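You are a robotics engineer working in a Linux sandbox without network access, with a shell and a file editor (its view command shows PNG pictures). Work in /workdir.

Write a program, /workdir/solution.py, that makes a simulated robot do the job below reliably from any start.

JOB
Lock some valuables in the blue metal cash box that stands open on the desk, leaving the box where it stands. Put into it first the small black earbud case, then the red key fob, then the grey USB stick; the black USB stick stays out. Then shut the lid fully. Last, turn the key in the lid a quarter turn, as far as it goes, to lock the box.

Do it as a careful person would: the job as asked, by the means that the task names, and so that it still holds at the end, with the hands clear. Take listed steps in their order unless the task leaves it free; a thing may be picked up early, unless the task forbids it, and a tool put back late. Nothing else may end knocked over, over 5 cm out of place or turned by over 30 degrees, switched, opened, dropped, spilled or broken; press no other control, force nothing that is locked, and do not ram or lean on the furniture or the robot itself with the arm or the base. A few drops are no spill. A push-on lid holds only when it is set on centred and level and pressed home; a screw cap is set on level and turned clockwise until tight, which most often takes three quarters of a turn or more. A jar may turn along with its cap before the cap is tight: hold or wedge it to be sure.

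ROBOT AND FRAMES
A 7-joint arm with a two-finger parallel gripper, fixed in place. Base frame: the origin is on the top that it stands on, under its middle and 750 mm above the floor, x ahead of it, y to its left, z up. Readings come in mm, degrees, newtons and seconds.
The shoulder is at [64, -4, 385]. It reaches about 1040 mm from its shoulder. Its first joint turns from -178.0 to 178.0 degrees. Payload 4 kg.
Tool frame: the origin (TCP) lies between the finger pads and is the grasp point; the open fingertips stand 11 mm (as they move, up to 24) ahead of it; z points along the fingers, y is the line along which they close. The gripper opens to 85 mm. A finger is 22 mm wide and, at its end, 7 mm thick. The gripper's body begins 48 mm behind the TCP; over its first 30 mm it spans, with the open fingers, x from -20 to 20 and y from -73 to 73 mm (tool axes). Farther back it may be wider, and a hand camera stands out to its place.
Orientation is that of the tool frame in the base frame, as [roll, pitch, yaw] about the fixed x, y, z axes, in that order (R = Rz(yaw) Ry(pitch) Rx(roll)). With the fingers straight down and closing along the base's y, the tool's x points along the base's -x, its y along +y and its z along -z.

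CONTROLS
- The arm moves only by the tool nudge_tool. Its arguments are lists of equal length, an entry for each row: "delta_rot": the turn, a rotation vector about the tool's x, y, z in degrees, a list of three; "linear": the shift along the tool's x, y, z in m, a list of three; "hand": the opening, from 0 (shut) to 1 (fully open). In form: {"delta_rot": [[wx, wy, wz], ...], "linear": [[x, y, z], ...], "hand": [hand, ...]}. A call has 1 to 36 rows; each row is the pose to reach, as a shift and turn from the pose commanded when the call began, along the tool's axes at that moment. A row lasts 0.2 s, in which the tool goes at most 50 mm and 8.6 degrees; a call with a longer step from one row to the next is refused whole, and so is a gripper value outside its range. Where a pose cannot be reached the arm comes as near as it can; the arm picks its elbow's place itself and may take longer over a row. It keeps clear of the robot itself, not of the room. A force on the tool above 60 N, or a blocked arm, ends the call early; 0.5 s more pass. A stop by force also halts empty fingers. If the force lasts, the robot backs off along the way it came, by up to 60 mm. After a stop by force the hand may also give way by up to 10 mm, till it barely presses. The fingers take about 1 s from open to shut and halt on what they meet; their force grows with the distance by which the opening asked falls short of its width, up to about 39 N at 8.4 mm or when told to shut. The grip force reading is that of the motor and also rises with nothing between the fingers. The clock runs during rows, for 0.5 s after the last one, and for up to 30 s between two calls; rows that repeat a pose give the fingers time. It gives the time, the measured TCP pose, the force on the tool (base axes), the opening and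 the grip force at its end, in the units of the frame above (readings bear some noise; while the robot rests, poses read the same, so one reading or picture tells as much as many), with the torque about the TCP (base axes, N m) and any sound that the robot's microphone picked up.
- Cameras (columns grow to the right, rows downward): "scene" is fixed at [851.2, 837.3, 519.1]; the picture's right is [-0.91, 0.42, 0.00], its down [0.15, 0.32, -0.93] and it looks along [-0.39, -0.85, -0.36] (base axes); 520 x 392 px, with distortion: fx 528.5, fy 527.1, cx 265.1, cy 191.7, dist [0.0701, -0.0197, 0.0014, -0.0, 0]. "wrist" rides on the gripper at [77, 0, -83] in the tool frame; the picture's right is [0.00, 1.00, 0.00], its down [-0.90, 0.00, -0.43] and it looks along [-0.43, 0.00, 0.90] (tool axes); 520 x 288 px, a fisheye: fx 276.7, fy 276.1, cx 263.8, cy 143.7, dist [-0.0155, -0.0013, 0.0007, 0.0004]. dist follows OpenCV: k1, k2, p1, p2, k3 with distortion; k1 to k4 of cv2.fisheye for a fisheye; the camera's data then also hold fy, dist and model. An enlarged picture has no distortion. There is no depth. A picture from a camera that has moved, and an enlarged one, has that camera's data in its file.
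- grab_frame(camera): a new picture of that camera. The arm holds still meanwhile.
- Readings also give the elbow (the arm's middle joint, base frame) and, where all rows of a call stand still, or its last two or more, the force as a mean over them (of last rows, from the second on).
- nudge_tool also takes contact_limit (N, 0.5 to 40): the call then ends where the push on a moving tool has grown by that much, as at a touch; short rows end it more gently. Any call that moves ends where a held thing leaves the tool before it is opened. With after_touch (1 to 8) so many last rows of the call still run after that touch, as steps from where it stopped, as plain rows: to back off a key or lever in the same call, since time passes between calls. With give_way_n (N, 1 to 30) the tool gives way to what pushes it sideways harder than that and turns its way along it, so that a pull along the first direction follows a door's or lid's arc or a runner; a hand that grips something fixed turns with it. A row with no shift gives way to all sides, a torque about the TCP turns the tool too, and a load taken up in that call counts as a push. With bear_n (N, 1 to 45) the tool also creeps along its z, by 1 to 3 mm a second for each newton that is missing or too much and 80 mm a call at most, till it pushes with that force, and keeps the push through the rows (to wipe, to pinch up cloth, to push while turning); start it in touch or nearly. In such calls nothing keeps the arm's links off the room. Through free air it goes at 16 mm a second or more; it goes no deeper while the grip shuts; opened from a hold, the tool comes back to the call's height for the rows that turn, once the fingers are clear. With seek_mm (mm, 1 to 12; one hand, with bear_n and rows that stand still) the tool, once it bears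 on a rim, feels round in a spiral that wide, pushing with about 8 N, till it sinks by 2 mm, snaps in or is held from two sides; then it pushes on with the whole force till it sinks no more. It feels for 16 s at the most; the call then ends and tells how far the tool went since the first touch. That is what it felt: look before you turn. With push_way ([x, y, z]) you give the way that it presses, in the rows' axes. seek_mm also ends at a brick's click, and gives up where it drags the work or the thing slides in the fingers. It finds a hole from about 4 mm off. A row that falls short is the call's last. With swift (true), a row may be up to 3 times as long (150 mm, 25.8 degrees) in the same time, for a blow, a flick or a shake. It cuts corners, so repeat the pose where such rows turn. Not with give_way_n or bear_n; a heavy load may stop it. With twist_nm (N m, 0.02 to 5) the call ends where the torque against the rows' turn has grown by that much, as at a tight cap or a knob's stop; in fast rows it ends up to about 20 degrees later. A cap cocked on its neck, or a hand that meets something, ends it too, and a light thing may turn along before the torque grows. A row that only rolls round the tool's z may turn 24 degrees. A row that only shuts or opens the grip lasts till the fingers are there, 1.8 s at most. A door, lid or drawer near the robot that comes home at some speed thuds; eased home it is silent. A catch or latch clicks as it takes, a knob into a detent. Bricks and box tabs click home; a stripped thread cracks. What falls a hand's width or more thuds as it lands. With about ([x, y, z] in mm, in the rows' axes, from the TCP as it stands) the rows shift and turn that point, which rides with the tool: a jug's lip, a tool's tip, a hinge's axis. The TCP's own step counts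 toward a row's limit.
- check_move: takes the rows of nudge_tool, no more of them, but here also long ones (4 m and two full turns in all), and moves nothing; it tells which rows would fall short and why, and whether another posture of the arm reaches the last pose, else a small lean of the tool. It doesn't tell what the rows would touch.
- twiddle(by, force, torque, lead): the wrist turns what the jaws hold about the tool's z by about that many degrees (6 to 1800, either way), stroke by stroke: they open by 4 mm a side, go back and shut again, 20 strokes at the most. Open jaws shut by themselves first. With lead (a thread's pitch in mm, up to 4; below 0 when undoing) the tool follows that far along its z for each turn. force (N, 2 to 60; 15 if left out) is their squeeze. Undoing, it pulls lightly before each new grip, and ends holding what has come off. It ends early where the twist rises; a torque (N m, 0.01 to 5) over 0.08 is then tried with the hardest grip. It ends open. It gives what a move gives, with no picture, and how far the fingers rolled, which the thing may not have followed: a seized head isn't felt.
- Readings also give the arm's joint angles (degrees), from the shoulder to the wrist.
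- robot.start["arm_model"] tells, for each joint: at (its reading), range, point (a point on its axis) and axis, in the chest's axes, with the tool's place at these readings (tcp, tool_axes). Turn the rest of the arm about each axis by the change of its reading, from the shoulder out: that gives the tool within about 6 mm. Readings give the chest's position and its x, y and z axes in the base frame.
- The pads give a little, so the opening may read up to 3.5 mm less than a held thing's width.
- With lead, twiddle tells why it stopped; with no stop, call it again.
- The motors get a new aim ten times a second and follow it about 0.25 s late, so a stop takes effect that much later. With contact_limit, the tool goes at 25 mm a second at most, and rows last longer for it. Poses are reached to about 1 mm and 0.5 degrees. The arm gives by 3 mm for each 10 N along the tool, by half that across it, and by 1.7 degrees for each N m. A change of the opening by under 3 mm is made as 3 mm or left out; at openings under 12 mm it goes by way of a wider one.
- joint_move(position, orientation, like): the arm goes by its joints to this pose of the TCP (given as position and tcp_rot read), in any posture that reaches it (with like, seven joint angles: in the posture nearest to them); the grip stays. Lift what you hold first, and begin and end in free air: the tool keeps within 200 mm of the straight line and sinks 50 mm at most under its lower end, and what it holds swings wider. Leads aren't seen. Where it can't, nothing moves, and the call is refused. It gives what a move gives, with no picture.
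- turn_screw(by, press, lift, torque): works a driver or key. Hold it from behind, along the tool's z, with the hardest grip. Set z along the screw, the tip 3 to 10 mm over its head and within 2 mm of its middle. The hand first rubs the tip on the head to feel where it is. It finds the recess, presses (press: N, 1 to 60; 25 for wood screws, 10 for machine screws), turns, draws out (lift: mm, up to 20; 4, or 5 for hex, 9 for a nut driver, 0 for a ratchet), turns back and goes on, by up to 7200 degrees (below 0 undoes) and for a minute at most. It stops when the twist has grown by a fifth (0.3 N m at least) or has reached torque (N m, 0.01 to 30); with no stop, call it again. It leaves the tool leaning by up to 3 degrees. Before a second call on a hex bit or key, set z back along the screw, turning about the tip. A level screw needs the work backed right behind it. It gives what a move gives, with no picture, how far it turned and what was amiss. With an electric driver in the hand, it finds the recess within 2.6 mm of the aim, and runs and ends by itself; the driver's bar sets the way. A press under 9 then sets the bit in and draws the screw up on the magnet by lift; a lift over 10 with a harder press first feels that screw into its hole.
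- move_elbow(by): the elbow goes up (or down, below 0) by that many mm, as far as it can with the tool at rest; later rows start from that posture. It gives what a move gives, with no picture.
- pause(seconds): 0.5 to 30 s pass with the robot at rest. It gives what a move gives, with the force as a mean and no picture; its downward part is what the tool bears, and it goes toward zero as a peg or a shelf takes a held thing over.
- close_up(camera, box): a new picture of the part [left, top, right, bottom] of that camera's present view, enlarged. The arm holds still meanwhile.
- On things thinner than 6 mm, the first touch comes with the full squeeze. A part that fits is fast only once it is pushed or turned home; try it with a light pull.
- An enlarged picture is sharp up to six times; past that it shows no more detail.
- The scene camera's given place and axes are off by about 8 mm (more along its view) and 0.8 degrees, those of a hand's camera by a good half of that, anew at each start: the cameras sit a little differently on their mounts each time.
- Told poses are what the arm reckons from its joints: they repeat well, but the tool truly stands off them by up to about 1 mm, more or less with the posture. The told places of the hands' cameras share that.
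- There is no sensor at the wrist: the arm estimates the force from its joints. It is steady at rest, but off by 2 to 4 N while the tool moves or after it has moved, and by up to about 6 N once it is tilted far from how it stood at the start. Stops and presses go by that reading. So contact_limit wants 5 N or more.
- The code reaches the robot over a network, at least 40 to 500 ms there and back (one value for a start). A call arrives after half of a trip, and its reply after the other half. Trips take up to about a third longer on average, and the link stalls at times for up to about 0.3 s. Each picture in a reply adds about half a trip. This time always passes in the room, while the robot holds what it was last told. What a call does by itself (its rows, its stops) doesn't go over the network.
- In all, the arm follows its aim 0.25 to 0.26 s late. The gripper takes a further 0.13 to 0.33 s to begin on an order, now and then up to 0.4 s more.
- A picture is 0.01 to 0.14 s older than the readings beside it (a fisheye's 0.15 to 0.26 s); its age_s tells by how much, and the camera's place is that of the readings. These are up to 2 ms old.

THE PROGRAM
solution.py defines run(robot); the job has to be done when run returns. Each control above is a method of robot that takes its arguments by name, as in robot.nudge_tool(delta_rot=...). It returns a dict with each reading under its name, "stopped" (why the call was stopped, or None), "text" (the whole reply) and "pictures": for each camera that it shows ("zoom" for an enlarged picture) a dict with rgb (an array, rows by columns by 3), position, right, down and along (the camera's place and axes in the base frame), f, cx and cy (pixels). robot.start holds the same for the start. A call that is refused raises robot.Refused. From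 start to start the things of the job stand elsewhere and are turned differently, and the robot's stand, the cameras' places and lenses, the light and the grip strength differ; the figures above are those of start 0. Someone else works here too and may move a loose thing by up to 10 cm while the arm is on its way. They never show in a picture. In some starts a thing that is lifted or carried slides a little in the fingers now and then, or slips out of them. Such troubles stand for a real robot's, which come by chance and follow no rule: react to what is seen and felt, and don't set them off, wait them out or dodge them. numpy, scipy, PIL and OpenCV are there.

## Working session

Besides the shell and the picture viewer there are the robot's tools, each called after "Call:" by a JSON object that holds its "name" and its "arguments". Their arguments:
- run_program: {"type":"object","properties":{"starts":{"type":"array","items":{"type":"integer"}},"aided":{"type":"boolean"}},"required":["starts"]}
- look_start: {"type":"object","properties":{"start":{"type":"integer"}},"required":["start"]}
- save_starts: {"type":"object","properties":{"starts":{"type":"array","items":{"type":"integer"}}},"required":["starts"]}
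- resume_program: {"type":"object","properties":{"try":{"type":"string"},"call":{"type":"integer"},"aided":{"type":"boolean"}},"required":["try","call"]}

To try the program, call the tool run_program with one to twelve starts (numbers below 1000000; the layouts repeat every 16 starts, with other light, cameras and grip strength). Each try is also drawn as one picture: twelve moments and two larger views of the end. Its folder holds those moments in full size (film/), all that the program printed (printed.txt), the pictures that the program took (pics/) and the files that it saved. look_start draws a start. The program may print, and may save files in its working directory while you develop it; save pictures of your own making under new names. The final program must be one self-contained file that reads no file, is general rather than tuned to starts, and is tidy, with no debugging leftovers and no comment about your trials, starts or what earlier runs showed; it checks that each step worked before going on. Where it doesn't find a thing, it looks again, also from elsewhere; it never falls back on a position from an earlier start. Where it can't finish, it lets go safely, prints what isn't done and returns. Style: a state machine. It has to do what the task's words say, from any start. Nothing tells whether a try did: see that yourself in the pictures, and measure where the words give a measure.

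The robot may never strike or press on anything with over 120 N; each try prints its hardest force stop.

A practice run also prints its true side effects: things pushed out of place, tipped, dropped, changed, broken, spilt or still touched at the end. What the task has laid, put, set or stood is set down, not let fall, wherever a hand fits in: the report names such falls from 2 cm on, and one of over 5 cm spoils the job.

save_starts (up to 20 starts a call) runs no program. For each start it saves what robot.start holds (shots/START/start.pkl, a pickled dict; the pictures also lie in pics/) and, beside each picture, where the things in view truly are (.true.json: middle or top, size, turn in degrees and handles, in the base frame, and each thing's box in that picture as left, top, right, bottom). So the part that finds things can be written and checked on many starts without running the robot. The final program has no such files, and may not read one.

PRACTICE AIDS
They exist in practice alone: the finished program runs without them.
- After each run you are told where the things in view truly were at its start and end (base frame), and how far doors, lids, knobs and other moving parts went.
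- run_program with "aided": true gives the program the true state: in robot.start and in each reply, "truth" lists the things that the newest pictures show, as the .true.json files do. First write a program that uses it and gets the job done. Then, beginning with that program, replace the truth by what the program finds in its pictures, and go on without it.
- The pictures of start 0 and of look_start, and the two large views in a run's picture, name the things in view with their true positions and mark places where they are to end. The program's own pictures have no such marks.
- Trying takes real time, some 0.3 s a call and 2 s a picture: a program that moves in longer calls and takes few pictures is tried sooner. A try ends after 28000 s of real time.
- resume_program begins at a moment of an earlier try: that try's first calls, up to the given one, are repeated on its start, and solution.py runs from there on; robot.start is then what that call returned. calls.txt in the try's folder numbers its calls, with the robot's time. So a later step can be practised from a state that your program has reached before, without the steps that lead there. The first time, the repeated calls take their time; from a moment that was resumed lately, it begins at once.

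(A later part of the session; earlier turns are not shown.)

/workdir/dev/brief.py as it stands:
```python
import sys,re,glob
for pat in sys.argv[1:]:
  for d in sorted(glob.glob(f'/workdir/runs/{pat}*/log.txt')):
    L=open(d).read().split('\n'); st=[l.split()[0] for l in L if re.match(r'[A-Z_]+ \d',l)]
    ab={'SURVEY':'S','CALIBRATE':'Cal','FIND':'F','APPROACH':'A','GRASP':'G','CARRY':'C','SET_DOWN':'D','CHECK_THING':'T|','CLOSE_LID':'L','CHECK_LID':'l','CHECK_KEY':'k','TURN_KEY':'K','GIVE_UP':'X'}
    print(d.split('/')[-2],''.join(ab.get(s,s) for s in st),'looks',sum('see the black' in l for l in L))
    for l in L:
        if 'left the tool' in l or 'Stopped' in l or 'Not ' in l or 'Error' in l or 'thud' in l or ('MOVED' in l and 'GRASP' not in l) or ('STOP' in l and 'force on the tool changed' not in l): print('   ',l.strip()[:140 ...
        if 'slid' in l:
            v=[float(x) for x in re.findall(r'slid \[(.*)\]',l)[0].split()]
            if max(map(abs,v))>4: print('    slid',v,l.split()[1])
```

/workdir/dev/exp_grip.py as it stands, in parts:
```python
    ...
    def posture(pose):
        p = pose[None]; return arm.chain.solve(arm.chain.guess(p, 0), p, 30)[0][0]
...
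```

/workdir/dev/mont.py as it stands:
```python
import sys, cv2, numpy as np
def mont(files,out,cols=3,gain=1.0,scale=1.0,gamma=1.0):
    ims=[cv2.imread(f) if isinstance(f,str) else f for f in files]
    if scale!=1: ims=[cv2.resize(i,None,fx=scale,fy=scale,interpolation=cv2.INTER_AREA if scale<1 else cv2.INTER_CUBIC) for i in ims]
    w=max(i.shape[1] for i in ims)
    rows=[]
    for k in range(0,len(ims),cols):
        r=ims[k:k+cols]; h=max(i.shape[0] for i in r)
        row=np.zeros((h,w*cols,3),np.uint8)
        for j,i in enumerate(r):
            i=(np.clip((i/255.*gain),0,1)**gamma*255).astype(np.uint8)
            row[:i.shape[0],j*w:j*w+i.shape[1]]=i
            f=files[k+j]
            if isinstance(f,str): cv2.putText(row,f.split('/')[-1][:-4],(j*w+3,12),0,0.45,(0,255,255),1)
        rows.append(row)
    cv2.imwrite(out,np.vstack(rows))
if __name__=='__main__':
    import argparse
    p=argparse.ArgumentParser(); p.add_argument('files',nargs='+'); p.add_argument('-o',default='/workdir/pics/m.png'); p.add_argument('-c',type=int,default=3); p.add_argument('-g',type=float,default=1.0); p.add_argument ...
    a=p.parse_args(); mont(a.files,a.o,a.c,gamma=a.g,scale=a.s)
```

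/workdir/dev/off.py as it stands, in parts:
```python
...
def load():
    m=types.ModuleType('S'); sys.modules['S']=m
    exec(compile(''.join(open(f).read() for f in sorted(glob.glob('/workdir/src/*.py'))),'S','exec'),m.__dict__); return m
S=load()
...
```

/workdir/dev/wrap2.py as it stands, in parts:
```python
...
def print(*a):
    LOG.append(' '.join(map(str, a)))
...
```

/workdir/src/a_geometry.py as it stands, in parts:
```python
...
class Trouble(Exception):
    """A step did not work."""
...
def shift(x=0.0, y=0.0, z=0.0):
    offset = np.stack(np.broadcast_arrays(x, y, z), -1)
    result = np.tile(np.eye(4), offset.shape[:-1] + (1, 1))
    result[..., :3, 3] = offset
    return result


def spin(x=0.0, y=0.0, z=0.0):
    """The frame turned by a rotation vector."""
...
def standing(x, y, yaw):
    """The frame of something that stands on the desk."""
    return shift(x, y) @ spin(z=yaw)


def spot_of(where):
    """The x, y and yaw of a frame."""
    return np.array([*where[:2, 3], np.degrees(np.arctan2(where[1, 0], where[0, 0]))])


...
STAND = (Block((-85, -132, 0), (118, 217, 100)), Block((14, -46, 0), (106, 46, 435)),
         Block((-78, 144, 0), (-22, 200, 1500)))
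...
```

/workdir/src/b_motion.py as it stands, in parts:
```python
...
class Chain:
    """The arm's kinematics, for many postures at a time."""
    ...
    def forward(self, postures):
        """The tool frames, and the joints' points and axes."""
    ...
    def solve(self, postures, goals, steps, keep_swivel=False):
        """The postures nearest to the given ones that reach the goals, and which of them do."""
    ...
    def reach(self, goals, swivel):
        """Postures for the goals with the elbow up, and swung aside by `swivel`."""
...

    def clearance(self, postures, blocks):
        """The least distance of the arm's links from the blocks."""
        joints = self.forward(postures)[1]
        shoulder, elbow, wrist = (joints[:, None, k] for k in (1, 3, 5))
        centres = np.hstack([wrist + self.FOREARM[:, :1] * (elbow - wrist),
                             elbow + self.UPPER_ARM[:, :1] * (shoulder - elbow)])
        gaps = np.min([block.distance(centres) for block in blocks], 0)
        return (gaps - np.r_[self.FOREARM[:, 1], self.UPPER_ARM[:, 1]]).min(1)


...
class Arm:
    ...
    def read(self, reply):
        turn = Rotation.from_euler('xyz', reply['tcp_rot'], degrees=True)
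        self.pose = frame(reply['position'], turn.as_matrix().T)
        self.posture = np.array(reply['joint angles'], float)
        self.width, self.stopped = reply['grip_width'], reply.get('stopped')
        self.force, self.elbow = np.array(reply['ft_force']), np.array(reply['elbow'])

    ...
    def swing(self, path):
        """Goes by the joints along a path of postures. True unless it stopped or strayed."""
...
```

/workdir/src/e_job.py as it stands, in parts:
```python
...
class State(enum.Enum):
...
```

```bash
cd /workdir && cat src/e_job.py; cat dev/wrap2.py; cat dev/build.sh
```

```text
# ----------------------------------------------------------------- the job

class State(enum.Enum):
    SURVEY = enum.auto()
    CALIBRATE = enum.auto()
    FIND = enum.auto()
    APPROACH = enum.auto()
    GRASP = enum.auto()
    CARRY = enum.auto()
    SET_DOWN = enum.auto()
    CHECK_THING = enum.auto()
    CLOSE_LID = enum.auto()
    CHECK_LID = enum.auto()
    TURN_KEY = enum.auto()
    CHECK_KEY = enum.auto()
    GIVE_UP = enum.auto()
    END = enum.auto()


class Grip(NamedTuple):
    """A way to take a thing."""
    cost: float
    span: float
    pose: np.ndarray
    hover_posture: np.ndarray


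class Job:
    """The state machine. Each state is a method that returns the next state."""
    TRIES = 10    # visits to one state, for one thing
    HIGH = 480    # a height above all that stands on the desk
    HOVER = 75    # how far before a thing the hand stops to look
    PLAY = 14     # how much wider than a thing the fingers open

    def __init__(self, robot):
        self.robot, self.arm, self.room = robot, Arm(robot), Room()
        self.eyes = Eyes(robot, self.arm, self.room)
        self.planner = Planner(self.arm.chain, self.room)
        self.waiting = [CASE, FOB, GREY_STICK]
        self.target = self.held = self.left_at = self.key_turn = None

    def run(self):
        state, visits = State.SURVEY, collections.Counter()
        while state is not State.END:
            try:
                visits[state, len(self.waiting)] += 1
                if visits[state, len(self.waiting)] > self.TRIES:
                    raise Trouble('it failed again and again')
                state = getattr(self, state.name.lower())()
            except (Trouble, self.robot.Refused) as trouble:
                print(f'Stopped at {state.name}: {trouble}.')
                state = State.END if state is State.GIVE_UP else State.GIVE_UP

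    # ---- moves that the states share

    def go(self, posture):
        """Goes to a posture, clear of the room. It ends early where the load is lost."""
        arm = self.arm
        for _ in range(5):
            if arm.swing(self.planner.route(arm.posture, posture, arm.width, arm.load)):
                return
            if self.held is not None and not self.holding():
                return
        raise Trouble('the arm does not get there')

    def holding(self):
        """Whether the thing is still between the fingers; if not, it is noted as lost here."""
        self.arm.grip(0)
        if self.arm.width < 4:
            self.let_go()
        return self.held is not None

    def let_go(self):
        self.held, self.arm.load, self.left_at = None, NO_LOAD, self.arm.pose[:3, 3]

    def face(self, point, distance, anew=False):
        """Brings the wrist camera to see a point past the fingers; `anew` from the other side."""
        arm, gaze = self.arm, self.eyes.mount @ spin(x=12)
        yaws = spot_of(arm.pose @ DOWN)[2] + np.arange(120 * anew, 360 - 119 * anew, 20)
        yaw, tilt, lean = combinations(yaws, range(-32, 45, 15), range(-36, 37, 18))
        poses = (shift(*point) @ spin(z=yaw) @ DOWN @ spin(lean, tilt)
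                 @ shift(*-placed(gaze, [(0, 0, distance)])[0]))
        sight = placed(gaze, [(0, 0, depth) for depth in range(100, distance - 40, 20)])
        self.go(self.planner.choose(poses[:, None], np.hypot(tilt - 13, lean) / 8, arm.posture,
                                    FULL_OPENING, np.column_stack([sight, np.zeros(len(sight))]),
                                    [self.room.blocks(but=self.room.things)], least=15)[1])
        if arm.opening < FULL_OPENING:
            arm.grip(FULL_OPENING)

    def leaning(self, place, lean):
        """The turn by which a hand over this place leans away from the robot."""
        out = place[:2] - self.arm.chain.points[0, :2]
        return spin(-out[1] / norms(out) * lean, out[0] / norms(out) * lean)

    def hover_over(self, spots, penalties):
        """Brings the load over the best of the spots, and sets the target for laying it there."""
        arm = self.arm
        index, lean = combinations(range(len(spots)), (0, 8, 16))
        slots, penalties = spots[index.astype(int)], penalties[index.astype(int)] + lean / 2
        slots[:, :3, :3] = self.leaning(spots[0, :3, 3], lean)[:, :3, :3] @ slots[:, :3, :3]
        moves = shift(z=np.array([80, 55, 30, 0])) @ (slots @ np.linalg.inv(self.held))[:, None]
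        best, posture, _ = self.planner.choose(moves, penalties, arm.posture, arm.width + 10,
                                               arm.load, ample=16)
        self.target = moves[best, -1]
        self.go(posture)

    def lay_down(self):
        """Lowers the load till it bears, and lets go. False if it met something high up."""
        arm, hover = self.arm, self.arm.aim
        if not arm.line(shift(z=10) @ self.target, 5, contact_limit=10) and not self.holding():
            arm.line(hover, 12)
            return True
        for _ in range(3):
            height = arm.pose[2, 3]
            arm.line(shift(z=-9) @ self.target, 1.5, contact_limit=7)
            if arm.pose[2, 3] < self.target[2, 3] + 6 or arm.pose[2, 3] > height - 2:
                break
        if arm.pose[2, 3] < self.target[2, 3] + 30:
            self.let_go()
            arm.grip(arm.width + 10)
        arm.line(hover, 12)
        return self.held is None

    def loose(self):
        return [*self.waiting, BLACK_STICK]

    def stowed(self):
        return [thing for thing in self.room.things if thing not in self.loose()]

    def next_thing(self):
        self.waiting, self.left_at = self.waiting[1:], None
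        return State.FIND if self.waiting else State.CLOSE_LID

    # ---- the states

    def survey(self):
        """Looks at the desk from high up, and finds the box, the monitor and the desk itself."""
        arm, eyes, chain = self.arm, self.eyes, self.arm.chain
        arm.line(shift(z=max(self.HIGH - arm.pose[2, 3], 1)) @ arm.aim, contact_limit=15)
        eyes.overviews += [eyes.look(eyes.scene), eyes.look(eyes.wrist)]
        spot, axis = eyes.spot_box(), chain.points[0, :2]
        way = (400, 0) if spot is None else spot[:2] - axis
        ahead = standing(*axis, np.degrees(np.arctan2(way[1], way[0])))
        rolls = arm.posture[6] - np.copysign((0, 100, 220), arm.posture[6])
        for radius, roll in zip((300, 430, 360), np.clip(rolls, -170, 170)):
            pose = (ahead @ shift(radius, 0, self.HIGH) @ spin(z=roll - 180) @ DOWN)[None]
            if not arm.swing([arm.posture, chain.reach(pose, 0)[0]]):
                raise Trouble('the arm does not get there')
            eyes.overviews.append(eyes.look(eyes.wrist))
            eyes.box_views.append(eyes.look(eyes.wrist, (*(axis + way), 60), 220))
        eyes.overviews.append(eyes.look(eyes.scene))
        spot = eyes.spot_box()
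        if spot is not None and eyes.measure_box(spot) and eyes.see_furniture():
            return State.CALIBRATE
        return State.SURVEY

    def calibrate(self):
        """Sees the box from near, from two sides, to learn how the cameras truly sit."""
        eyes, middle = self.eyes, self.room.box[:3, 3] + (0, 0, 40)
        eyes.box_views.append(eyes.look(eyes.scene, middle + (0, 0, 60), 200))
        for anew in (False, True):
            self.face(middle, 280, anew)
            eyes.box_views.append(eyes.look(eyes.wrist, middle, 190))
        if not (eyes.measure_box(spot_of(self.room.box)) and eyes.see_furniture()):
            return State.SURVEY
        eyes.guess_things(self.waiting)
        return State.FIND

    def find(self):
        """Looks for the next thing where it was last, then all over the desk, twice."""
        thing, eyes, room = self.waiting[0], self.eyes, self.room
        last = self.arm.pose[:3, 3] if self.left_at is None else self.left_at
        last = room.ground(room.things[thing][:3, 3] if thing in room.things else last)
        for distance in (400, 320):
            places = np.vstack([last, room.desk_places(last)])
            while len(places):
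                with contextlib.suppress(NoRoom):
                    self.face(places[0], distance)
                    view, shown = eyes.see_things(self.loose(), places[0], 200)
                    eyes.see_clutter(view)
                    if thing in shown:
                        inside = room.in_box(room.things[thing][:3, 3])
                        return State.CHECK_THING if inside else State.APPROACH
                    searched = view.shows(places) & (np.abs(places - places[0]).max(1) < 175)
                    places = np.vstack([places[0], places[~searched]])
                places = places[norms(places - places[0]) > 1]
            if self.left_at is not None and room.in_box(self.left_at):
                print(f'Not seen in the box, where {thing.name} was let go, but nowhere else either.')
                return self.next_thing()
        raise Trouble(f'{thing.name} is not to be seen')

    def grips(self, thing):
        """For each way across the thing, the best grip that has room."""
        where, height = self.room.things[thing], thing.size[2]
        flip, tilt, lean = combinations((0, 180), range(-45, 46, 5), (-7, -3.5, 0, 3.5, 7))
        penalties = (np.abs(tilt) / 6 + np.abs(lean) / 2) * (25 / height) ** 0.5
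        for across in (0, -30, 30, -60, 60, 90) if thing.oval else (0, 90):
            span = thing.span(across)
            poses = where @ spin(z=flip + across) @ pinch(height, tilt, lean, span)
            moves = poses[:, None] @ shift(z=-self.HOVER * np.array([1, 0.5, 0.2, 0]))
            with contextlib.suppress(NoRoom):
                best, posture, cost = self.planner.choose(
                    moves, penalties, self.arm.posture, span + self.PLAY,
                    blocks=[self.room.blocks(but=[thing])] * 4)
                yield Grip(cost + abs(across) / (12 if thing.oval else 1), span, poses[best], posture)

    def approach(self):
        """Goes to just before the thing, and makes sure that it still lies as it did."""
        thing, arm, room = self.waiting[0], self.arm, self.room
        where = room.things[thing]
        grip = min(self.grips(thing), key=lambda option: option.cost, default=None)
        if grip is None:
            self.face(where[:3, 3], 400, anew=True)
            return State.FIND
        if arm.opening > grip.span + self.PLAY + 3:
            arm.grip(grip.span + self.PLAY)
        self.go(grip.hover_posture)
        if arm.opening < grip.span + self.PLAY - 3:
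            arm.grip(grip.span + self.PLAY)
        self.left_at = where[:3, 3]
        if thing not in self.eyes.see_things(self.loose(), where[:3, 3], 110)[1]:
            return State.FIND
        moved = spot_of(room.things[thing]) - spot_of(where)
        if norms(moved[:2]) > 4 or abs(wrapped(moved[2], 180)) > (20 if thing.oval else 7):
            return State.APPROACH
        self.target = shift(*moved[:2]) @ grip.pose
        return State.GRASP

    def grasp(self):
        """Takes the thing and lifts it; the opening tells whether it is held."""
        thing, arm, hover = self.waiting[0], self.arm, self.arm.aim
        if arm.line(self.target, 5, contact_limit=10):
            self.held = np.linalg.inv(arm.pose) @ self.room.things[thing]
            if self.holding():
                arm.load = thing.balls(self.held)
                arm.line(hover, 10)
                if self.holding():
                    del self.room.things[thing]
                    return State.CARRY
        arm.line(hover, 10)
        return State.FIND

    def carry(self):
        """Brings the thing over a free spot in the box, and makes sure of the box from there.

        Spots at the ends leave room for the next thing; with none free, it goes on top of another.
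        """
        box = self.room.box
        x, y, yaw = combinations(range(-63, 64, 7), range(-42, 43, 7), range(0, 360, 45))
        spots = [box @ shift(x, y, TRAY_FLOOR) @ spin(z=yaw)]
        penalties = [RANDOM.uniform(size=len(x)) - np.abs(x) * (len(self.waiting) - 1) / 8]
        for other in self.stowed():
            yaw = np.arange(0, 360, 15)
            spots.append(self.room.things[other] @ shift(z=other.size[2] + 5) @ spin(z=yaw))
            penalties.append(np.full(len(yaw), 15 + other.size[2]))
        self.hover_over(np.vstack(spots), np.hstack(penalties))
        if self.held is None:
            return State.FIND
        self.eyes.see_box([LID_OPEN])
        return State.SET_DOWN if norms((self.room.box - box)[:2, 3]) < 3 else State.CARRY

    def set_down(self):
        return State.CHECK_THING if self.lay_down() else State.CARRY

    def check_thing(self):
        """Looks into the box, from a second side if need be, for the thing that was put there."""
        thing, eyes, room = self.waiting[0], self.eyes, self.room
        for anew in (False, True):
            self.face(room.box[:3, 3] + (0, 0, 20), 300, anew)
            eyes.see_box([LID_OPEN])
            if thing in eyes.see_things([thing, *self.stowed()], room.ground(room.box[:3, 3]), 125)[1]:
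                return self.next_thing() if room.in_box(room.things[thing][:3, 3]) else State.FIND
        return State.FIND

    def close_lid(self):
        """Pinches the ends of the lid's tab, so that it can pivot, and eases the lid home."""
        arm, room = self.arm, self.room
        width = TAB.high[0] - TAB.low[0]

        def arc(angles, flip, first, last, lean):
            tab = placed(lid_frame(room.box, angles), [(0, -158, 5.5)])[:, 0]
            return (shift(*tab.T) @ spin(z=spot_of(room.box)[2])
                    @ spin(x=last + (first - last) * angles / LID_OPEN) @ spin(y=lean)
                    @ shift(y=-8) @ spin(z=90 + flip) @ DOWN @ shift(z=2 - fingertip(width)))

        options = combinations((0, 180), range(-30, 41, 10), range(0, 31, 10), range(-15, 16, 5)).T
        moves = np.array([arc(np.linspace(room.lid, 0, 7), *option) for option in options])
        moves = np.hstack([moves[:, :1] @ shift(z=-45), moves, moves[:, -1:] @ shift(z=-60)])
        best, posture, _ = self.planner.choose(
            moves, np.abs(options[:, 1:] - (0, 15, 0)) @ (0.1, 0.1, 0.4), arm.posture,
            width + self.PLAY, blocks=[room.fixtures()] * moves.shape[1], least=12)
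        arm.grip(width + self.PLAY)
        self.go(posture)
        if arm.line(moves[best, 1], 5, contact_limit=10):
            arm.grip(width - 2)
            angles = np.r_[np.arange(room.lid, 6, -3), np.linspace(min(room.lid, 5.5), -1.2, 16)]
            if arm.follow(arc(np.r_[angles, -1.2, -1.2], *options[best])):
                arm.line(arc(np.array([0.5]), *options[best])[0])
                room.lid = 0
            arm.grip(width + self.PLAY)
        arm.line(arm.aim @ shift(z=-60), 12)
        return State.CHECK_LID

    def check_lid(self):
        eyes, room = self.eyes, self.room
        self.face(room.box[:3, 3] + (0, 0, 70), 260)
        eyes.see_box([0, 8, 20, LID_OPEN])
        if abs(room.lid) > 2.5:
            return State.CLOSE_LID
        room.lid = 0
        return State.CHECK_KEY

    def turn_key(self):
        """Takes the key by its flat faces and turns it anticlockwise to its stop."""
        arm, room, thickness = self.arm, self.room, KEY.size[1]
        seat = lid_frame(room.box, 0) @ KEY_SEAT

        def twist(turns, flip, lean):
            return (shift(*seat[:3, 3] + (0, 0, 3)) @ self.leaning(seat[:3, 3], lean)
                    @ spin(z=spot_of(seat)[2] + flip + turns) @ DOWN
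                    @ shift(z=-fingertip(thickness)))

        first, stop = self.key_turn * (self.key_turn > 8), 94.5
        options = combinations((0, 180), range(0, 13, 3)).T
        moves = np.array([twist(np.linspace(first, stop, 5), *option) for option in options])
        moves = np.hstack([moves[:, :1] @ shift(z=-50), moves])
        best, posture, _ = self.planner.choose(
            moves, options[:, 1], arm.posture, 25,
            blocks=[room.fixtures() + [LID.at(lid_frame(room.box, 0))]] * moves.shape[1])
        arm.grip(25)
        self.go(posture)
        if arm.line(moves[best, 1], 5, contact_limit=10):
            arm.grip(0)
            if 1 < arm.width < thickness + 4:
                turns = first + (stop - first) * np.sin(np.linspace(0, np.pi / 2, 28)) ** 2
                if arm.follow(twist(np.r_[first, turns, stop, stop], *options[best]) @ shift(z=3)):
                    arm.follow(twist(np.full(2, stop - 2), *options[best]))
            arm.grip(25)
        arm.line(arm.aim @ shift(z=-70), 12)
        return State.CHECK_LID

    def check_key(self):
        """Looks at the key from above, with the hand well clear of the box."""
        for anew in (False, True):
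            self.face((lid_frame(self.room.box, 0) @ KEY_SEAT)[:3, 3], 240, anew)
            self.key_turn = self.eyes.see_key()
            if self.key_turn is not None:
                if self.key_turn < 82:
                    return State.TURN_KEY
                print('The three things are in the box, its lid is shut and its key is turned.')
                return State.END
        raise Trouble('the key is not to be seen')

    def give_up(self):
        """Says what is left, lays down what the hand holds, and draws back."""
        arm, room = self.arm, self.room
        left = [f'put in {thing.name}' for thing in self.waiting]
        print('Not done:', ', '.join(left + ['shut the lid'] * bool(room.lid) + ['turn the key']))
        if self.held is not None:
            places = room.desk_places(arm.pose[:3, 3])
            places = places[(room.overhang(places) == 0) & ~room.in_box(places)]
            index, yaw = combinations(range(len(places)), range(0, 360, 45))
            self.hover_over(shift(*places[index.astype(int)].T) @ spin(z=yaw), index / 10)
            if self.held is not None and not self.lay_down():
                raise Trouble('there is no place to lay it down')
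        arm.grip(arm.width + 10)
        arm.line(shift(z=40) @ arm.aim, contact_limit=10)
        return State.END


def run(robot):
    Job(robot).run()


# ======== dev: logging only
import pickle, time, builtins, traceback
LOG = []
def print(*a):
    LOG.append(' '.join(map(str, a)))
np.set_printoptions(precision=1, suppress=True, linewidth=170)
NAMES = {CASE: 'earbud case', FOB: 'key fob', GREY_STICK: 'USB stick', STOWED_STICK: 'USB stick', BLACK_STICK: 'black'}
def tframe(t):
    return shift(z=t['foot_top_z'][0]) @ standing(*t['centre'][:2], t['yaw'] + 90 * (t['name'] in ('USB stick', 'black')))
def terr(F, t, period=360):
    d = spot_of(np.linalg.inv(tframe(t)) @ F); d[2] = wrapped(d[2], period); return d
class Spy:
    def __init__(s, robot):
        s.r = robot; s.start = robot.start; s.Refused = robot.Refused; s.T = {}; s.pics = []; s.tag = ''; s.n = 0; s.last = robot.start; s.upd(robot.start)
    def upd(s, r):
        st = [t for t in r.get('truth') or [] if t['name'] == 'USB stick']
        if len(st) == 2: st[1]['name'] = 'black'
        elif len(st) == 1 and 'black' in s.T and np.linalg.norm(np.subtract(st[0]['centre'], s.T['black']['centre'])) < 12: st[0]['name'] = 'black'
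        for t in r.get('truth') or []:
            o = s.T.get(t['name'])
            mine = hasattr(type(s), 'x') or ('job' in s.__dict__ and s.job.waiting and NAMES[s.job.waiting[0]] == t['name'] and s.tag in ('CARRY', 'SET_DOWN', 'CHECK_THING'))
            if o and 'coin' not in t['name'] and 'box ' not in t['name'] and 'cord' not in t['name'] and np.abs(np.subtract(o['centre'], t['centre'])).max() > 4 and not mine:
                print('   MOVED', t['name'], o['centre'], t['centre'], t.get('tilt'), s.tag, s.n)
            s.T[t['name']] = t
    def __getattr__(s, k):
        def f(**kw):
            s.n += 1
            try: r = getattr(s.r, k)(**kw)
            except s.Refused as e: print('   REFUSED', s.n, k, e); raise
            s.upd(r); j = s.job
            if k == 'close_up':
                p = dict(r['pictures']['zoom']); p.update(camera=kw['camera'], tag=s.tag, T=dict(s.T), seen=r.get('truth'), pose=j.arm.pose, width=j.arm.width, load=j.arm.load, n=s.n, todo=len(j.waiting), room=dict(j.room.__dict__, things={t.name: w for t, w in j.room.things.items()})); s.pics.append(p)
            else:
                s.last = r
                if j.held is not None and k == 'joint_move': print('     via', np.round(r['position']), r['grip_width'], r['time_s'])
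                if s.tag == 'GRASP' and j.waiting[0] is GREY_STICK and k == 'nudge_tool': print('     at', np.round(r['position'], 1), np.round(r['joint angles']), r['grip_width'], r['ft_force'])
                if r.get('stopped') or r.get('heard'): print('   STOP', s.n, k, r['position'], r['ft_force'], r['grip_width'], str(r['stopped'])[:60], r.get('heard'))
                elif s.tag in ('CLOSE_LID', 'TURN_KEY') and len(kw.get('hand', ())) > 12: print('     row', s.n, r['position'], r['ft_force'], r['wrist_torque'], r['grip_width'])
            return r
        return f
def logged(fn, say):
    def f(*a, **k):
        r = fn(*a, **k); say(r, *a, **k); return r
    return f
def run(robot):
    global fit, locate, search
    spy = Spy(robot); spy.job = job = Job(spy); T = spy.T; keep = fit, locate, search
    def on_locate(r, view, thing, centre, half, *a):
        if half > 300: return
        n = NAMES.get(thing)
        if r[1] > 0.2 or thing in job.waiting[:1]: print('   see', thing.name, '%.2f' % r[1], spot_of(r[0]) if r[1] else '', ('err', terr(r[0], T[n], thing.period)) if r[1] and n in T else '')
    def on_fit(r, views, shape, *a):
        print('   fit', len(views), r[0], '%.3f' % r[1], ('err', terr(standing(*r[0][:3]), T['cash box'])) if shape is box_shape and 'cash box' in T else '', *((job.eyes.wrist.error, job.eyes.scene.error) if len(a) > 4 else ()))
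    fit, locate, search = logged(fit, on_fit), logged(locate, on_locate), logged(search, lambda r, *a: print('   search', r[0], '%.2f' % r[1]))
    job.eyes.guess_things = logged(job.eyes.guess_things, lambda r, *a: print('   guess', [(t.name[4:9], spot_of(w)) for t, w in job.room.things.items()]))
    job.eyes.see_clutter = logged(job.eyes.see_clutter, lambda r, *a: (c := [(int(b.low[0]), int(b.low[1]), int(b.high[0]), int(b.high[1])) for b in job.room.clutter]) == spy.__dict__.get('cl') or (print('   clutter', c), setattr(spy, 'cl', c)))
    def state(name):
        fn = getattr(job, name.lower())
        def f():
            spy.tag = name; a = job.arm; extra = ()
            if not job.waiting and 'cash box key' in T: extra = ('lid', T['cash box lid']['now'], 'key', T['cash box key']['now'], T['cash box']['centre'], T['cash box']['yaw'])
            if name == 'SET_DOWN' and NAMES[job.waiting[0]] in T:
                t = T[NAMES[job.waiting[0]]]; extra = ('slid', placed(np.linalg.inv(a.pose), [t['centre']])[0] - placed(job.held, [(0, 0, job.waiting[0].size[2] / 2)])[0], t['tilt'])
            print(name, spy.n, spy.last['time_s'], a.pose[:3, 3].round(), a.posture.round(), 'w', a.width, 'cpu %.0f' % (time.process_time() - t0), *extra)
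            return fn()
        setattr(job, name.lower(), f)
    for st in State:
        if st is not State.END: state(st.name)
    t0 = time.process_time()
    try: job.run()
    except Exception: print(traceback.format_exc()); builtins.print('CRASH')
    finally:
        fit, locate, search = keep
        builtins.print(LOG[-1][:150])
        open('log.txt', 'w').write('\n'.join(LOG) + '\n'); LOG.clear()
        for p in spy.pics: p['rgb'] = cv2.imencode('.png', p['rgb'])[1]
        for p in spy.pics: p['room']['clutter'] = [tuple(b) for b in p['room']['clutter']]
        pickle.dump(dict(pics=spy.pics, desk=job.room.desk, start={k: v for k, v in robot.start.items()}), open('log.pkl', 'wb'))
#!/bin/bash
cd /workdir; cat src/*.py $1 > solution.py; python3 -m py_compile solution.py && wc -l solution.py
```

```bash
cd /workdir && ls runs/021_start6 runs/021_start6/pics | head -40; python3 dev/brief.py 021 | head -120; cat dev/off.py | head -60
```

```text
runs/021_start6:
calls.txt
film
film.png
log.pkl
log.txt
pics
printed.txt
solution.py

runs/021_start6/pics:
000_scene.json
000_scene.png
000_wrist.json
000_wrist.png
002_zoom.json
002_zoom.png
003_zoom.json
003_zoom.png
021_start2 SCalFAGFAGCDT|FAGCDT|FAGCDT|LlkKlk looks 2
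    STOP 135 nudge_tool [350.5, 161.9, 82.1] [-2.8, -0.6, 4.1] 49.9 None thud
021_start3 SCalFAAGCDT|FAGCDT|FAGCDT|LlkKlk looks 2
    MOVED earbud case [854.0, -66.0, 13.0] [897.0, -105.0, 13.0] 0 APPROACH 29
021_start4 SCalFAGCDT|FAGCDT|FAGCDT|LlkKlk looks 2
021_start6 SX looks 0
    Stopped at SURVEY: the arm does not get there.
    Not done: put in the earbud case, put in the key fob, put in the grey USB stick, shut the lid, turn the key
021_start7 SCalFAAGCDT|FAGCDT|FAGCDT|LlkKlk looks 2
    slid [-2.1, 0.4, 4.6] 99
021_start8 SCalFAGCDT|FAGCDT|FAGCDT|LlkKlk looks 2
import sys,glob,pickle,json,numpy as np,cv2,types
np.set_printoptions(precision=1,suppress=True,linewidth=170)
def load():
    m=types.ModuleType('S'); sys.modules['S']=m
    exec(compile(''.join(open(f).read() for f in sorted(glob.glob('/workdir/src/*.py'))),'S','exec'),m.__dict__); return m
S=load()
ROOM={4:(-45,(320,-440)),8:(-90,(-135,-537)),11:(-90,(-35,-537)),9:(0,(487,-135)),12:(0,(487,-135)),13:(0,(487,-135))}
def room(s):
    yaw,c=ROOM.get(s%16,(0,(537,-135))); return S.standing(*c,yaw)@S.shift(-537,135)
def layout(s):
    T={}
    for k in range(s%16,76,16):
        for f in glob.glob(f'/workdir/shots/{k}/pics/*.true.json'):
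            for t in json.load(open(f))['things']: T.setdefault(t['name'],t)
    return T
def tframe(t): return S.standing(*t['centre'][:2],t['yaw'])
def undist(p):
    K=np.array([[p['f'],0,p['cx']],[0,p.get('fy',p['f']),p['cy']],[0,0,1]]); q=dict(p); h,w=p['rgb'].shape[:2]
    if p['model']=='fisheye':
        N=np.array([[190,0,260],[0,190,h/2],[0,0,1.]]); m=cv2.fisheye.initUndistortRectifyMap(K,np.array(p['dist']),np.eye(3),N,(w,h),cv2.CV_32FC1)
    else:
        N=np.array([[p['f'],0,p['cx']],[0,p['f'],p['cy']],[0,0,1.]]); m=cv2.initUndistortRectifyMap(K,np.array(p['dist']),np.eye(3),N,(w,h),cv2.CV_32FC1)
    q.update(rgb=cv2.remap(p['rgb'],*m,cv2.INTER_LINEAR,borderMode=cv2.BORDER_REPLICATE),f=N[0,0],cx=N[0,2],cy=N[1,2]); return q
def err(F,G,period=360):
    d=S.spot_of(np.linalg.inv(G)@F); d[2]=S.wrapped(d[2],period); return d
def draw(v,blocks,col=(0,255,255),im=None):
    if im is None: im=np.ascontiguousarray((255*((v.p['rgb'] if hasattr(v,'p') else np.nan_to_num(v.rgb))[...,::-1]/255)**.7*(.6+.4*np.isfinite(v.rgb))).astype(np.uint8))
    for b in blocks:
        l=v.local(v.silhouette(b,int(np.sum(np.subtract(b.high,b.low))/2))[0])
        for p in v.pixels(l[l[:,2]>5]): cv2.circle(im,(int(np.clip(p[0],-9,999)*16),int(np.clip(p[1],-9,999)*16)),4,col,-1,cv2.LINE_AA,4)
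    return im
def runlog(name):
    L=pickle.load(open(glob.glob(f'/workdir/runs/{name}*/log.pkl')[0],'rb'))
    cams={'scene':S.Camera('scene',(8,.8)),'wrist':S.Camera('wrist',(4,.5))}; V=[]
    for p in L['pics']:
        p['rgb']=cv2.imdecode(p['rgb'],1)
        v=S.View(cams[p['camera']],p,S.Arm.outline(types.SimpleNamespace(pose=p['pose'],width=p['width'],load=p['load']))); v.p=p; V.append(v)
    return V,L
def label(im,t): cv2.putText(im,str(t),(4,16),0,.55,(0,255,255),1); return im
from mont import mont

RUNS=[d.split('/')[-2] for d in sorted(glob.glob('/workdir/runs/*/log.pkl'))]
def calibrated(name):
    V,L=runlog(name)
    W=[v for v in V if v.p['tag'] in('SURVEY','CALIBRATE')]; T=tframe(W[-1].p['T']['cash box'])
    cams=sorted({v.camera for v in W},key=lambda c:c.name)
    val,q=S.fit(W,S.box_shape,S.BLUE,np.r_[S.spot_of(T),100],(50,50,20,3),(12,7,4,2.5,2.5),cams)
    return V,L,val
GOOD=[r for r in RUNS if r not in ('014_start1','014_start2','014_start5')]
def truth(v,n):
    t=v.p['T'][n]; return S.shift(z=t['foot_top_z'][0])@S.standing(*t['centre'][:2],t['yaw']+90*(n in('USB stick','black')))
def ortho(v,F,z,half=60,res=.5):
    a=np.arange(-half,half,res); P=np.stack([*np.meshgrid(a,-a),np.full((len(a),)*2,z)],-1)
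    return v.read(v.rgb,S.placed(F,P))
def show(rgb,gain=None):
    g=gain or 70/(np.nanmedian(rgb)+1)
    return np.ascontiguousarray(np.clip(np.nan_to_num(rgb[...,::-1]*g),0,255).astype(np.uint8))
def true_room(name,val):
    R=room(int(name.split('start')[1])); rm=S.Room(); rm.box=S.standing(*val[:3]); rm.monitor=R@S.shift(537,-109); rm.desk=R@S.shift(445,-65); return rm
UNIQ=[r for r in GOOD if r not in('014_start4','014_start8','014_start9')]
```

```bash
cd /workdir/dev && cat > t30.py <<'E'
from off import *
for s in range(0,76):
    st=pickle.load(open(f'/workdir/shots/{s}/start.pkl','rb'))
    if s<32: print(s, np.round(st['position']), np.round(st['tcp_rot']), np.round(st['joint angles']), np.round(st['elbow']))
E
OMP_NUM_THREADS=1 python3 t30.py
```

```text
0 [380. 321. 452.] [180.   0. 180.] [ 45.  19.   1.  74.  -0.  86. 135.] [162.  95. 782.]
1 [ 295. -233.  400.] [-180.    0.  180.] [ -40.    4.    5.  103.   -0.   73. -135.] [ 80. -24. 804.]
2 [478. -25. 388.] [ 180.    0. -180.] [  36.   22.   57.   92.  -19.   76. -157.] [195.  88. 774.]
3 [445. 312. 399.] [ 180.    0. -180.] [ 33.  27.  -9.  73.   4.  80. 138.] [220.  98. 761.]
4 [ 417. -159.  400.] [180.   0. 180.] [  13.   15.   48.   95.  -11.   75. -143.] [169.  17. 791.]
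5 [404. 182. 449.] [ 180.    0. -180.] [ -6.  15. -44.  86.  10.  84. 142.] [163. -18. 793.]
6 [458. -43. 432.] [ 180.    0. -180.] [-137.  -38.  -85.   86.  -39.   96. -131.] [248. 189. 711.]
7 [456. -86. 409.] [-180.    0. -180.] [  28.   18.   56.   92.  -15.   78. -151.] [183.  57. 783.]
8 [ 468. -276.  360.] [ 180.    0. -180.] [ -21.   28.   21.   80.  -10.   74. -137.] [241. -77. 757.]
9 [ 413. -203.  410.] [180.   0. 180.] [  -8.   14.   28.   90.   -7.   77. -142.] [166. -22. 791.]
10 [460.  18. 450.] [ 180.    0. -180.] [-46.  37. -90.  83.  37.  96. 140.] [ 224. -188.  724.]
11 [  99. -435.  441.] [-180.    0.  180.] [-69.  18.  23.  80.  -7.  84. -88.] [ 101. -122.  785.]
12 [468.  93. 364.] [180.   0. 180.] [-26.  28. -58.  92.  24.  73. 144.] [227. -90. 761.]
13 [506.   7. 416.] [180.   0. 180.] [-39.  34. -70.  80.  32.  87. 151.] [ 234. -152.  737.]
14 [536. -88. 382.] [ 180.   -0. -180.] [  14.   28.   40.   79.  -18.   79. -154.] [257.  41. 754.]
15 [396. 233. 426.] [-180.   -0.  180.] [ 15.  16. -26.  86.   7.  80. 138.] [169.  23. 791.]
16 [491.  61. 366.] [-180.    0.  180.] [-27.  28. -54.  89.  24.  74. 150.] [231. -96. 757.]
17 [460. -15. 436.] [180.   0. 180.] [125. -43.  79.  89.  43.  98. 138.] [ 233. -227.  695.]
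18 [523. 149. 411.] [180.   0. 180.] [-12.  34. -54.  73.  27.  86. 141.] [283. -54. 738.]
19 [387. 249. 450.] [-180.   -0. -180.] [ 20.  15. -23.  82.   6.  84. 137.] [162.  31. 792.]
20 [ 159. -431.  404.] [180.   0. 180.] [ -73.   19.    6.   84.   -2.   77. -101.] [  94. -132.  783.]
21 [ 371. -273.  463.] [-180.    0. -180.] [ -34.   14.   10.   80.   -2.   86. -136.] [141. -60. 793.]
22 [329. 300. 388.] [-180.    0. -180.] [ 42.  14.  -7.  93.   2.  72. 130.] [141.  67. 792.]
23 [499.  11. 363.] [-180.    0. -180.] [-42.  48. -88.  89.  48.  89. 135.] [ 280. -215.  672.]
24 [ 106. -447.  385.] [-180.   -0. -180.] [-82.  20.   4.  85.  -1.  74. -94.] [  76. -146.  779.]
25 [332. 318. 425.] [-180.    0.  180.] [ 47.  15.  -3.  85.   1.  80. 130.] [139.  76. 791.]
26 [ 296. -232.  399.] [180.   0. 180.] [ -40.    4.    5.  104.   -0.   72. -135.] [ 81. -24. 804.]
27 [ 439. -136.  413.] [ 180.    0. -180.] [   2.   14.   28.   91.   -7.   77. -153.] [163.  -3. 793.]
28 [ 448. -101.  463.] [180.  -0. 180.] [  23.   15.   50.   84.  -11.   87. -153.] [166.  36. 791.]
29 [ 473. -226.  408.] [-180.   -0. -180.] [  -6.   24.   36.   79.  -14.   81. -138.] [236. -25. 766.]
30 [ 444. -120.  415.] [-180.    0.  180.] [   4.   14.   27.   90.   -6.   78. -156.] [161.   0. 793.]
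31 [ 444. -181.  399.] [-180.    0. -180.] [   0.   18.   35.   89.  -10.   76. -144.] [193.  -6. 784.]Traceback (most recent call last):
  File "/workdir/dev/t30.py", line 3, in <module>
    st=pickle.load(open(f'/workdir/shots/{s}/start.pkl','rb'))
                   ~~~~^^^^^^^^^^^^^^^^^^^^^^^^^^^^^^^^^^^^^^
FileNotFoundError: [Errno 2] No such file or directory: '/workdir/shots/44/start.pkl'
```

View /workdir/runs/021_start6/film.png

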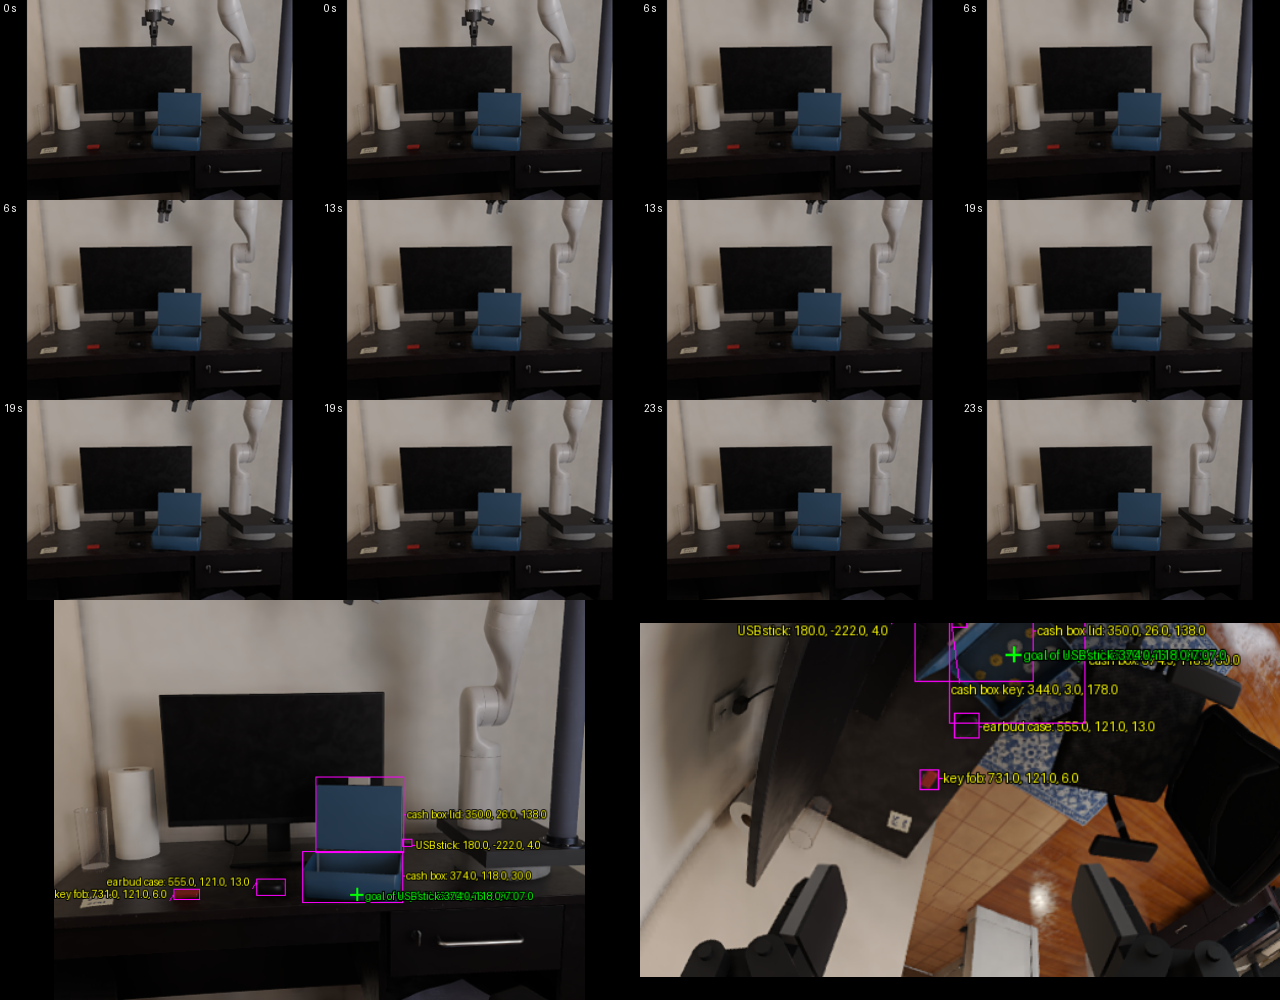

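```bash
cd /workdir/dev && cat > t30.py <<'E'
from off import *
import os
for s in range(0,76):
    f=f'/workdir/shots/{s}/start.pkl'
    if not os.path.exists(f): continue
    st=pickle.load(open(f,'rb')); q=np.array(st['joint angles'],float)
    if q[1]>0: continue
    ch=S.Chain(st); F=ch.forward(q[None])[0]
    q=ch.solve(q[None],S.shift(z=480-F[0,2,3])@F,8)[0][0]
    goal=ch.reach((S.standing(64,-4,20)@S.shift(300,0,480)@S.spin(z=q[6]-180)@S.DOWN)[None],0)[0]
    b=S.spot_of(S.shift(*F[0,:3,3]))
    bearing=np.degrees(np.arctan2(F[0,1,3]+4,F[0,0,3]-64))
    up=np.array([q[0],0,np.clip(q[0]-bearing,-170,170),90,0,90,q[6]])
    print(s,q,goal,up)
    for path in ([q,goal],[q,up,goal]):
        P=np.vstack([np.linspace(a,b,7) for a,b in zip(path,path[1:])])
        T,J,_=ch.forward(P)
        print('  gap',ch.clearance(P,S.STAND[2:]).round(),'\n  xyz',T[:,:3,3].round().T.tolist(), '\n tilt', np.degrees(np.arccos(-T[:,2,2])).round())
E
OMP_NUM_THREADS=1 python3 t30.py
```

```text
6 [-138.4  -35.9  -84.1   78.1  -36.9  103.1 -133.6] [  18.8   -1.6    0.    94.5    0.    87.1 -132.4] [-138.4    0.  -133.    90.     0.    90.  -133.6]
  gap [136.  74.  -6. -40.  27.  77. 101.] 
  xyz [[458.0, 418.0, 375.0, 347.0, 338.0, 342.0, 346.0], [-42.0, 18.0, 47.0, 54.0, 58.0, 71.0, 99.0], [480.0, 532.0, 565.0, 574.0, 558.0, 524.0, 480.0]] 
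 tilt [nan  8. 12. 13. 12.  7. nan]
  gap [136. 125. 115. 107.  91.  80.  81.  81.  82.  84.  86.  90.  96. 101.] 
  xyz [[458.0, 439.0, 421.0, 404.0, 389.0, 376.0, 366.0, 366.0, 363.0, 359.0, 356.0, 353.0, 350.0, 346.0], [-42.0, -36.0, -30.0, -23.0, -17.0, -12.0, -8.0, -8.0, 10.0, 27.0, 44.0, 61.0, 79.0, 99.0], [480.0, 475.0, 473.0, 474.0, 478.0, 486.0, 496.0, 496.0, 491.0, 488.0, 485.0, 484.0, 482.0, 480.0]] 
 tilt [nan  3.  6.  7.  6.  4. nan nan  0.  1.  1.  1.  0. nan]
17 [126.3 -40.8  78.2  81.2  41.4 104.3 140.5] [ 18.8  -1.6   0.   94.5   0.   87.1 141.7] [126.3   0.  127.9  90.    0.   90.  140.5]
  gap [263. 243. 215. 182. 151. 119. 101.] 
  xyz [[460.0, 418.0, 378.0, 351.0, 339.0, 340.0, 346.0], [-15.0, -23.0, -10.0, 18.0, 52.0, 80.0, 99.0], [480.0, 536.0, 571.0, 579.0, 562.0, 526.0, 480.0]] 
 tilt [ 0.  8. 13. 14. 12.  8. nan]
  gap [263. 241. 217. 192. 166. 139.  92.  92.  97. 101. 104. 106. 104. 101.] 
  xyz [[460.0, 440.0, 421.0, 406.0, 395.0, 387.0, 384.0, 384.0, 384.0, 381.0, 375.0, 367.0, 357.0, 346.0], [-15.0, -8.0, -3.0, 1.0, 5.0, 8.0, 11.0, 11.0, 26.0, 40.0, 54.0, 69.0, 83.0, 99.0], [480.0, 476.0, 474.0, 475.0, 478.0, 485.0, 496.0, 496.0, 492.0, 488.0, 486.0, 484.0, 482.0, 480.0]] 
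 tilt [ 0.  4.  7.  8.  7.  4. nan nan  0.  1.  1.  1.  0. nan]
38 [-128.7  -34.3  -77.4   84.3  -34.2  101.8 -134.1] [  18.8   -1.6    0.    94.5   -0.    87.1 -132.9] [-128.7    0.  -125.7   90.     0.    90.  -134.1]
  gap [113.  56. -25. -29.  34.  79. 101.] 
  xyz [[422.0, 387.0, 353.0, 334.0, 331.0, 339.0, 346.0], [-23.0, 22.0, 43.0, 50.0, 55.0, 70.0, 99.0], [480.0, 524.0, 551.0, 558.0, 545.0, 517.0, 480.0]] 
 tilt [nan  6. 10. 11. 10.  6. nan]
  gap [113. 105.  99.  89.  75.  72.  81.  81.  83.  85.  88.  91.  96. 101.] 
  xyz [[422.0, 408.0, 395.0, 384.0, 375.0, 369.0, 365.0, 365.0, 362.0, 358.0, 355.0, 352.0, 349.0, 346.0], [-23.0, -19.0, -14.0, -9.0, -5.0, -1.0, 4.0, 4.0, 20.0, 35.0, 50.0, 65.0, 81.0, 99.0], [480.0, 474.0, 471.0, 472.0, 476.0, 484.0, 496.0, 496.0, 492.0, 488.0, 486.0, 484.0, 482.0, 480.0]] 
 tilt [nan  3.  6.  7.  6.  4. nan nan  0.  1.  1.  1.  0. nan]
47 [122.8 -39.9  79.4  81.2  40.5 103.5 144.7] [ 18.8  -1.6   0.   94.5   0.   87.1 145.9] [122.8   0.  127.6  90.    0.   90.  144.7]
  gap [262. 240. 212. 180. 150. 118. 101.] 
  xyz [[459.0, 418.0, 380.0, 353.0, 342.0, 342.0, 346.0], [-37.0, -39.0, -21.0, 11.0, 47.0, 77.0, 99.0], [480.0, 536.0, 570.0, 578.0, 561.0, 525.0, 480.0]] 
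 tilt [ 0.  8. 13. 14. 12.  8. nan]
  gap [262. 240. 216. 192. 166. 140.  93.  93.  98. 102. 105. 106. 105. 101.] 
  xyz [[459.0, 440.0, 422.0, 407.0, 395.0, 388.0, 384.0, 384.0, 385.0, 382.0, 377.0, 369.0, 358.0, 346.0], [-37.0, -30.0, -24.0, -19.0, -15.0, -11.0, -7.0, -7.0, 11.0, 28.0, 45.0, 63.0, 80.0, 99.0], [480.0, 476.0, 475.0, 475.0, 479.0, 485.0, 496.0, 496.0, 492.0, 488.0, 486.0, 484.0, 482.0, 480.0]] 
 tilt [ 0.  4.  6.  7.  7.  4. nan nan  0.  1.  1.  1.  0. nan]
49 [126.1 -36.5  83.6  81.2  37.  100.8 144. ] [ 18.8  -1.6   0.   94.5  -0.   87.1 145.3] [126.1   0.  126.4  90.    0.   90.  144. ]
  gap [250. 231. 205. 176. 148. 117. 101.] 
  xyz [[460.0, 422.0, 386.0, 360.0, 347.0, 344.0, 346.0], [-6.0, -12.0, 0.0, 26.0, 55.0, 81.0, 99.0], [480.0, 532.0, 564.0, 572.0, 556.0, 522.0, 480.0]] 
 tilt [nan  8. 12. 13. 12.  7. nan]
  gap [250. 229. 207. 184. 160. 136.  92.  92.  97. 101. 104. 105. 104. 101.] 
  xyz [[460.0, 441.0, 424.0, 410.0, 398.0, 389.0, 384.0, 384.0, 383.0, 380.0, 375.0, 367.0, 357.0, 346.0], [-6.0, -1.0, 3.0, 6.0, 10.0, 14.0, 18.0, 18.0, 32.0, 45.0, 58.0, 71.0, 84.0, 99.0], [480.0, 477.0, 477.0, 478.0, 481.0, 487.0, 496.0, 496.0, 492.0, 488.0, 486.0, 484.0, 482.0, 480.0]] 
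 tilt [nan  3.  5.  6.  5.  3. nan nan  0.  1.  1.  1.  0. nan]
66 [-122.2  -31.2  -69.8   91.1  -29.5   99.3 -129.8] [  18.8   -1.6    0.    94.5   -0.    87.1 -128.5] [-122.2    0.  -115.3   90.     0.    90.  -129.8]
  gap [ 95.  35. -33. -16.  41.  81. 101.] 
  xyz [[374.0, 352.0, 333.0, 324.0, 327.0, 337.0, 346.0], [-41.0, -4.0, 17.0, 29.0, 42.0, 64.0, 99.0], [480.0, 514.0, 534.0, 539.0, 529.0, 508.0, 480.0]] 
 tilt [nan  5.  8.  9.  8.  5. nan]
  gap [ 95.  91.  88.  72.  65.  69.  82.  82.  84.  86.  88.  92.  96. 101.] 
  xyz [[374.0, 367.0, 362.0, 359.0, 359.0, 360.0, 364.0, 364.0, 362.0, 359.0, 357.0, 354.0, 351.0, 346.0], [-41.0, -39.0, -35.0, -32.0, -28.0, -24.0, -19.0, -19.0, 1.0, 20.0, 39.0, 58.0, 78.0, 99.0], [480.0, 474.0, 471.0, 472.0, 476.0, 484.0, 496.0, 496.0, 492.0, 488.0, 486.0, 484.0, 482.0, 480.0]] 
 tilt [nan  3.  5.  6.  5.  3. nan nan  0.  1.  1.  1.  0. nan]/workdir/dev/t30.py:18: RuntimeWarning: invalid value encountered in arccos
  print('  gap',ch.clearance(P,S.STAND[2:]).round(),'\n  xyz',T[:,:3,3].round().T.tolist(), '\n tilt', np.degrees(np.arccos(-T[:,2,2])).round())
```

```bash
cd /workdir && python3 - <<'E'
import re
p='src/b_motion.py'; s=open(p).read()
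s=s.replace('''    def clearance(self, postures, blocks):
        """The least distance of the arm's links''','''    def upright(self, posture):
        """A posture near this one with the upper arm upright, so that it can roll on the spot."""
        out = self.forward(posture[None])[0][0, :2, 3] - self.points[0, :2]
        swivel = np.clip(posture[0] - np.degrees(np.arctan2(out[1], out[0])), -170, 170)
        return np.array([posture[0], 0, swivel, 90, 0, 90, posture[6]])

    def clearance(self, postures, blocks):
        """The least distance of the arm's links''')
open(p,'w').write(s)
p='src/e_job.py'; s=open(p).read()
s=s.replace('''        rolls = arm.posture[6] - np.copysign''','''        if arm.posture[1] < -15:  # the shoulder is bent back
            arm.swing([arm.posture, chain.upright(arm.posture)])
        rolls = arm.posture[6] - np.copysign''')
s=s.replace('''chain.reach(pose, 0)[0]]):
                raise Trouble('the arm does not get there')''','''chain.reach(pose, 0)[0]]):
                return State.SURVEY''')
open(p,'w').write(s)
E
dev/build.sh dev/wrap2.py
```

```text
1426 solution.py
```

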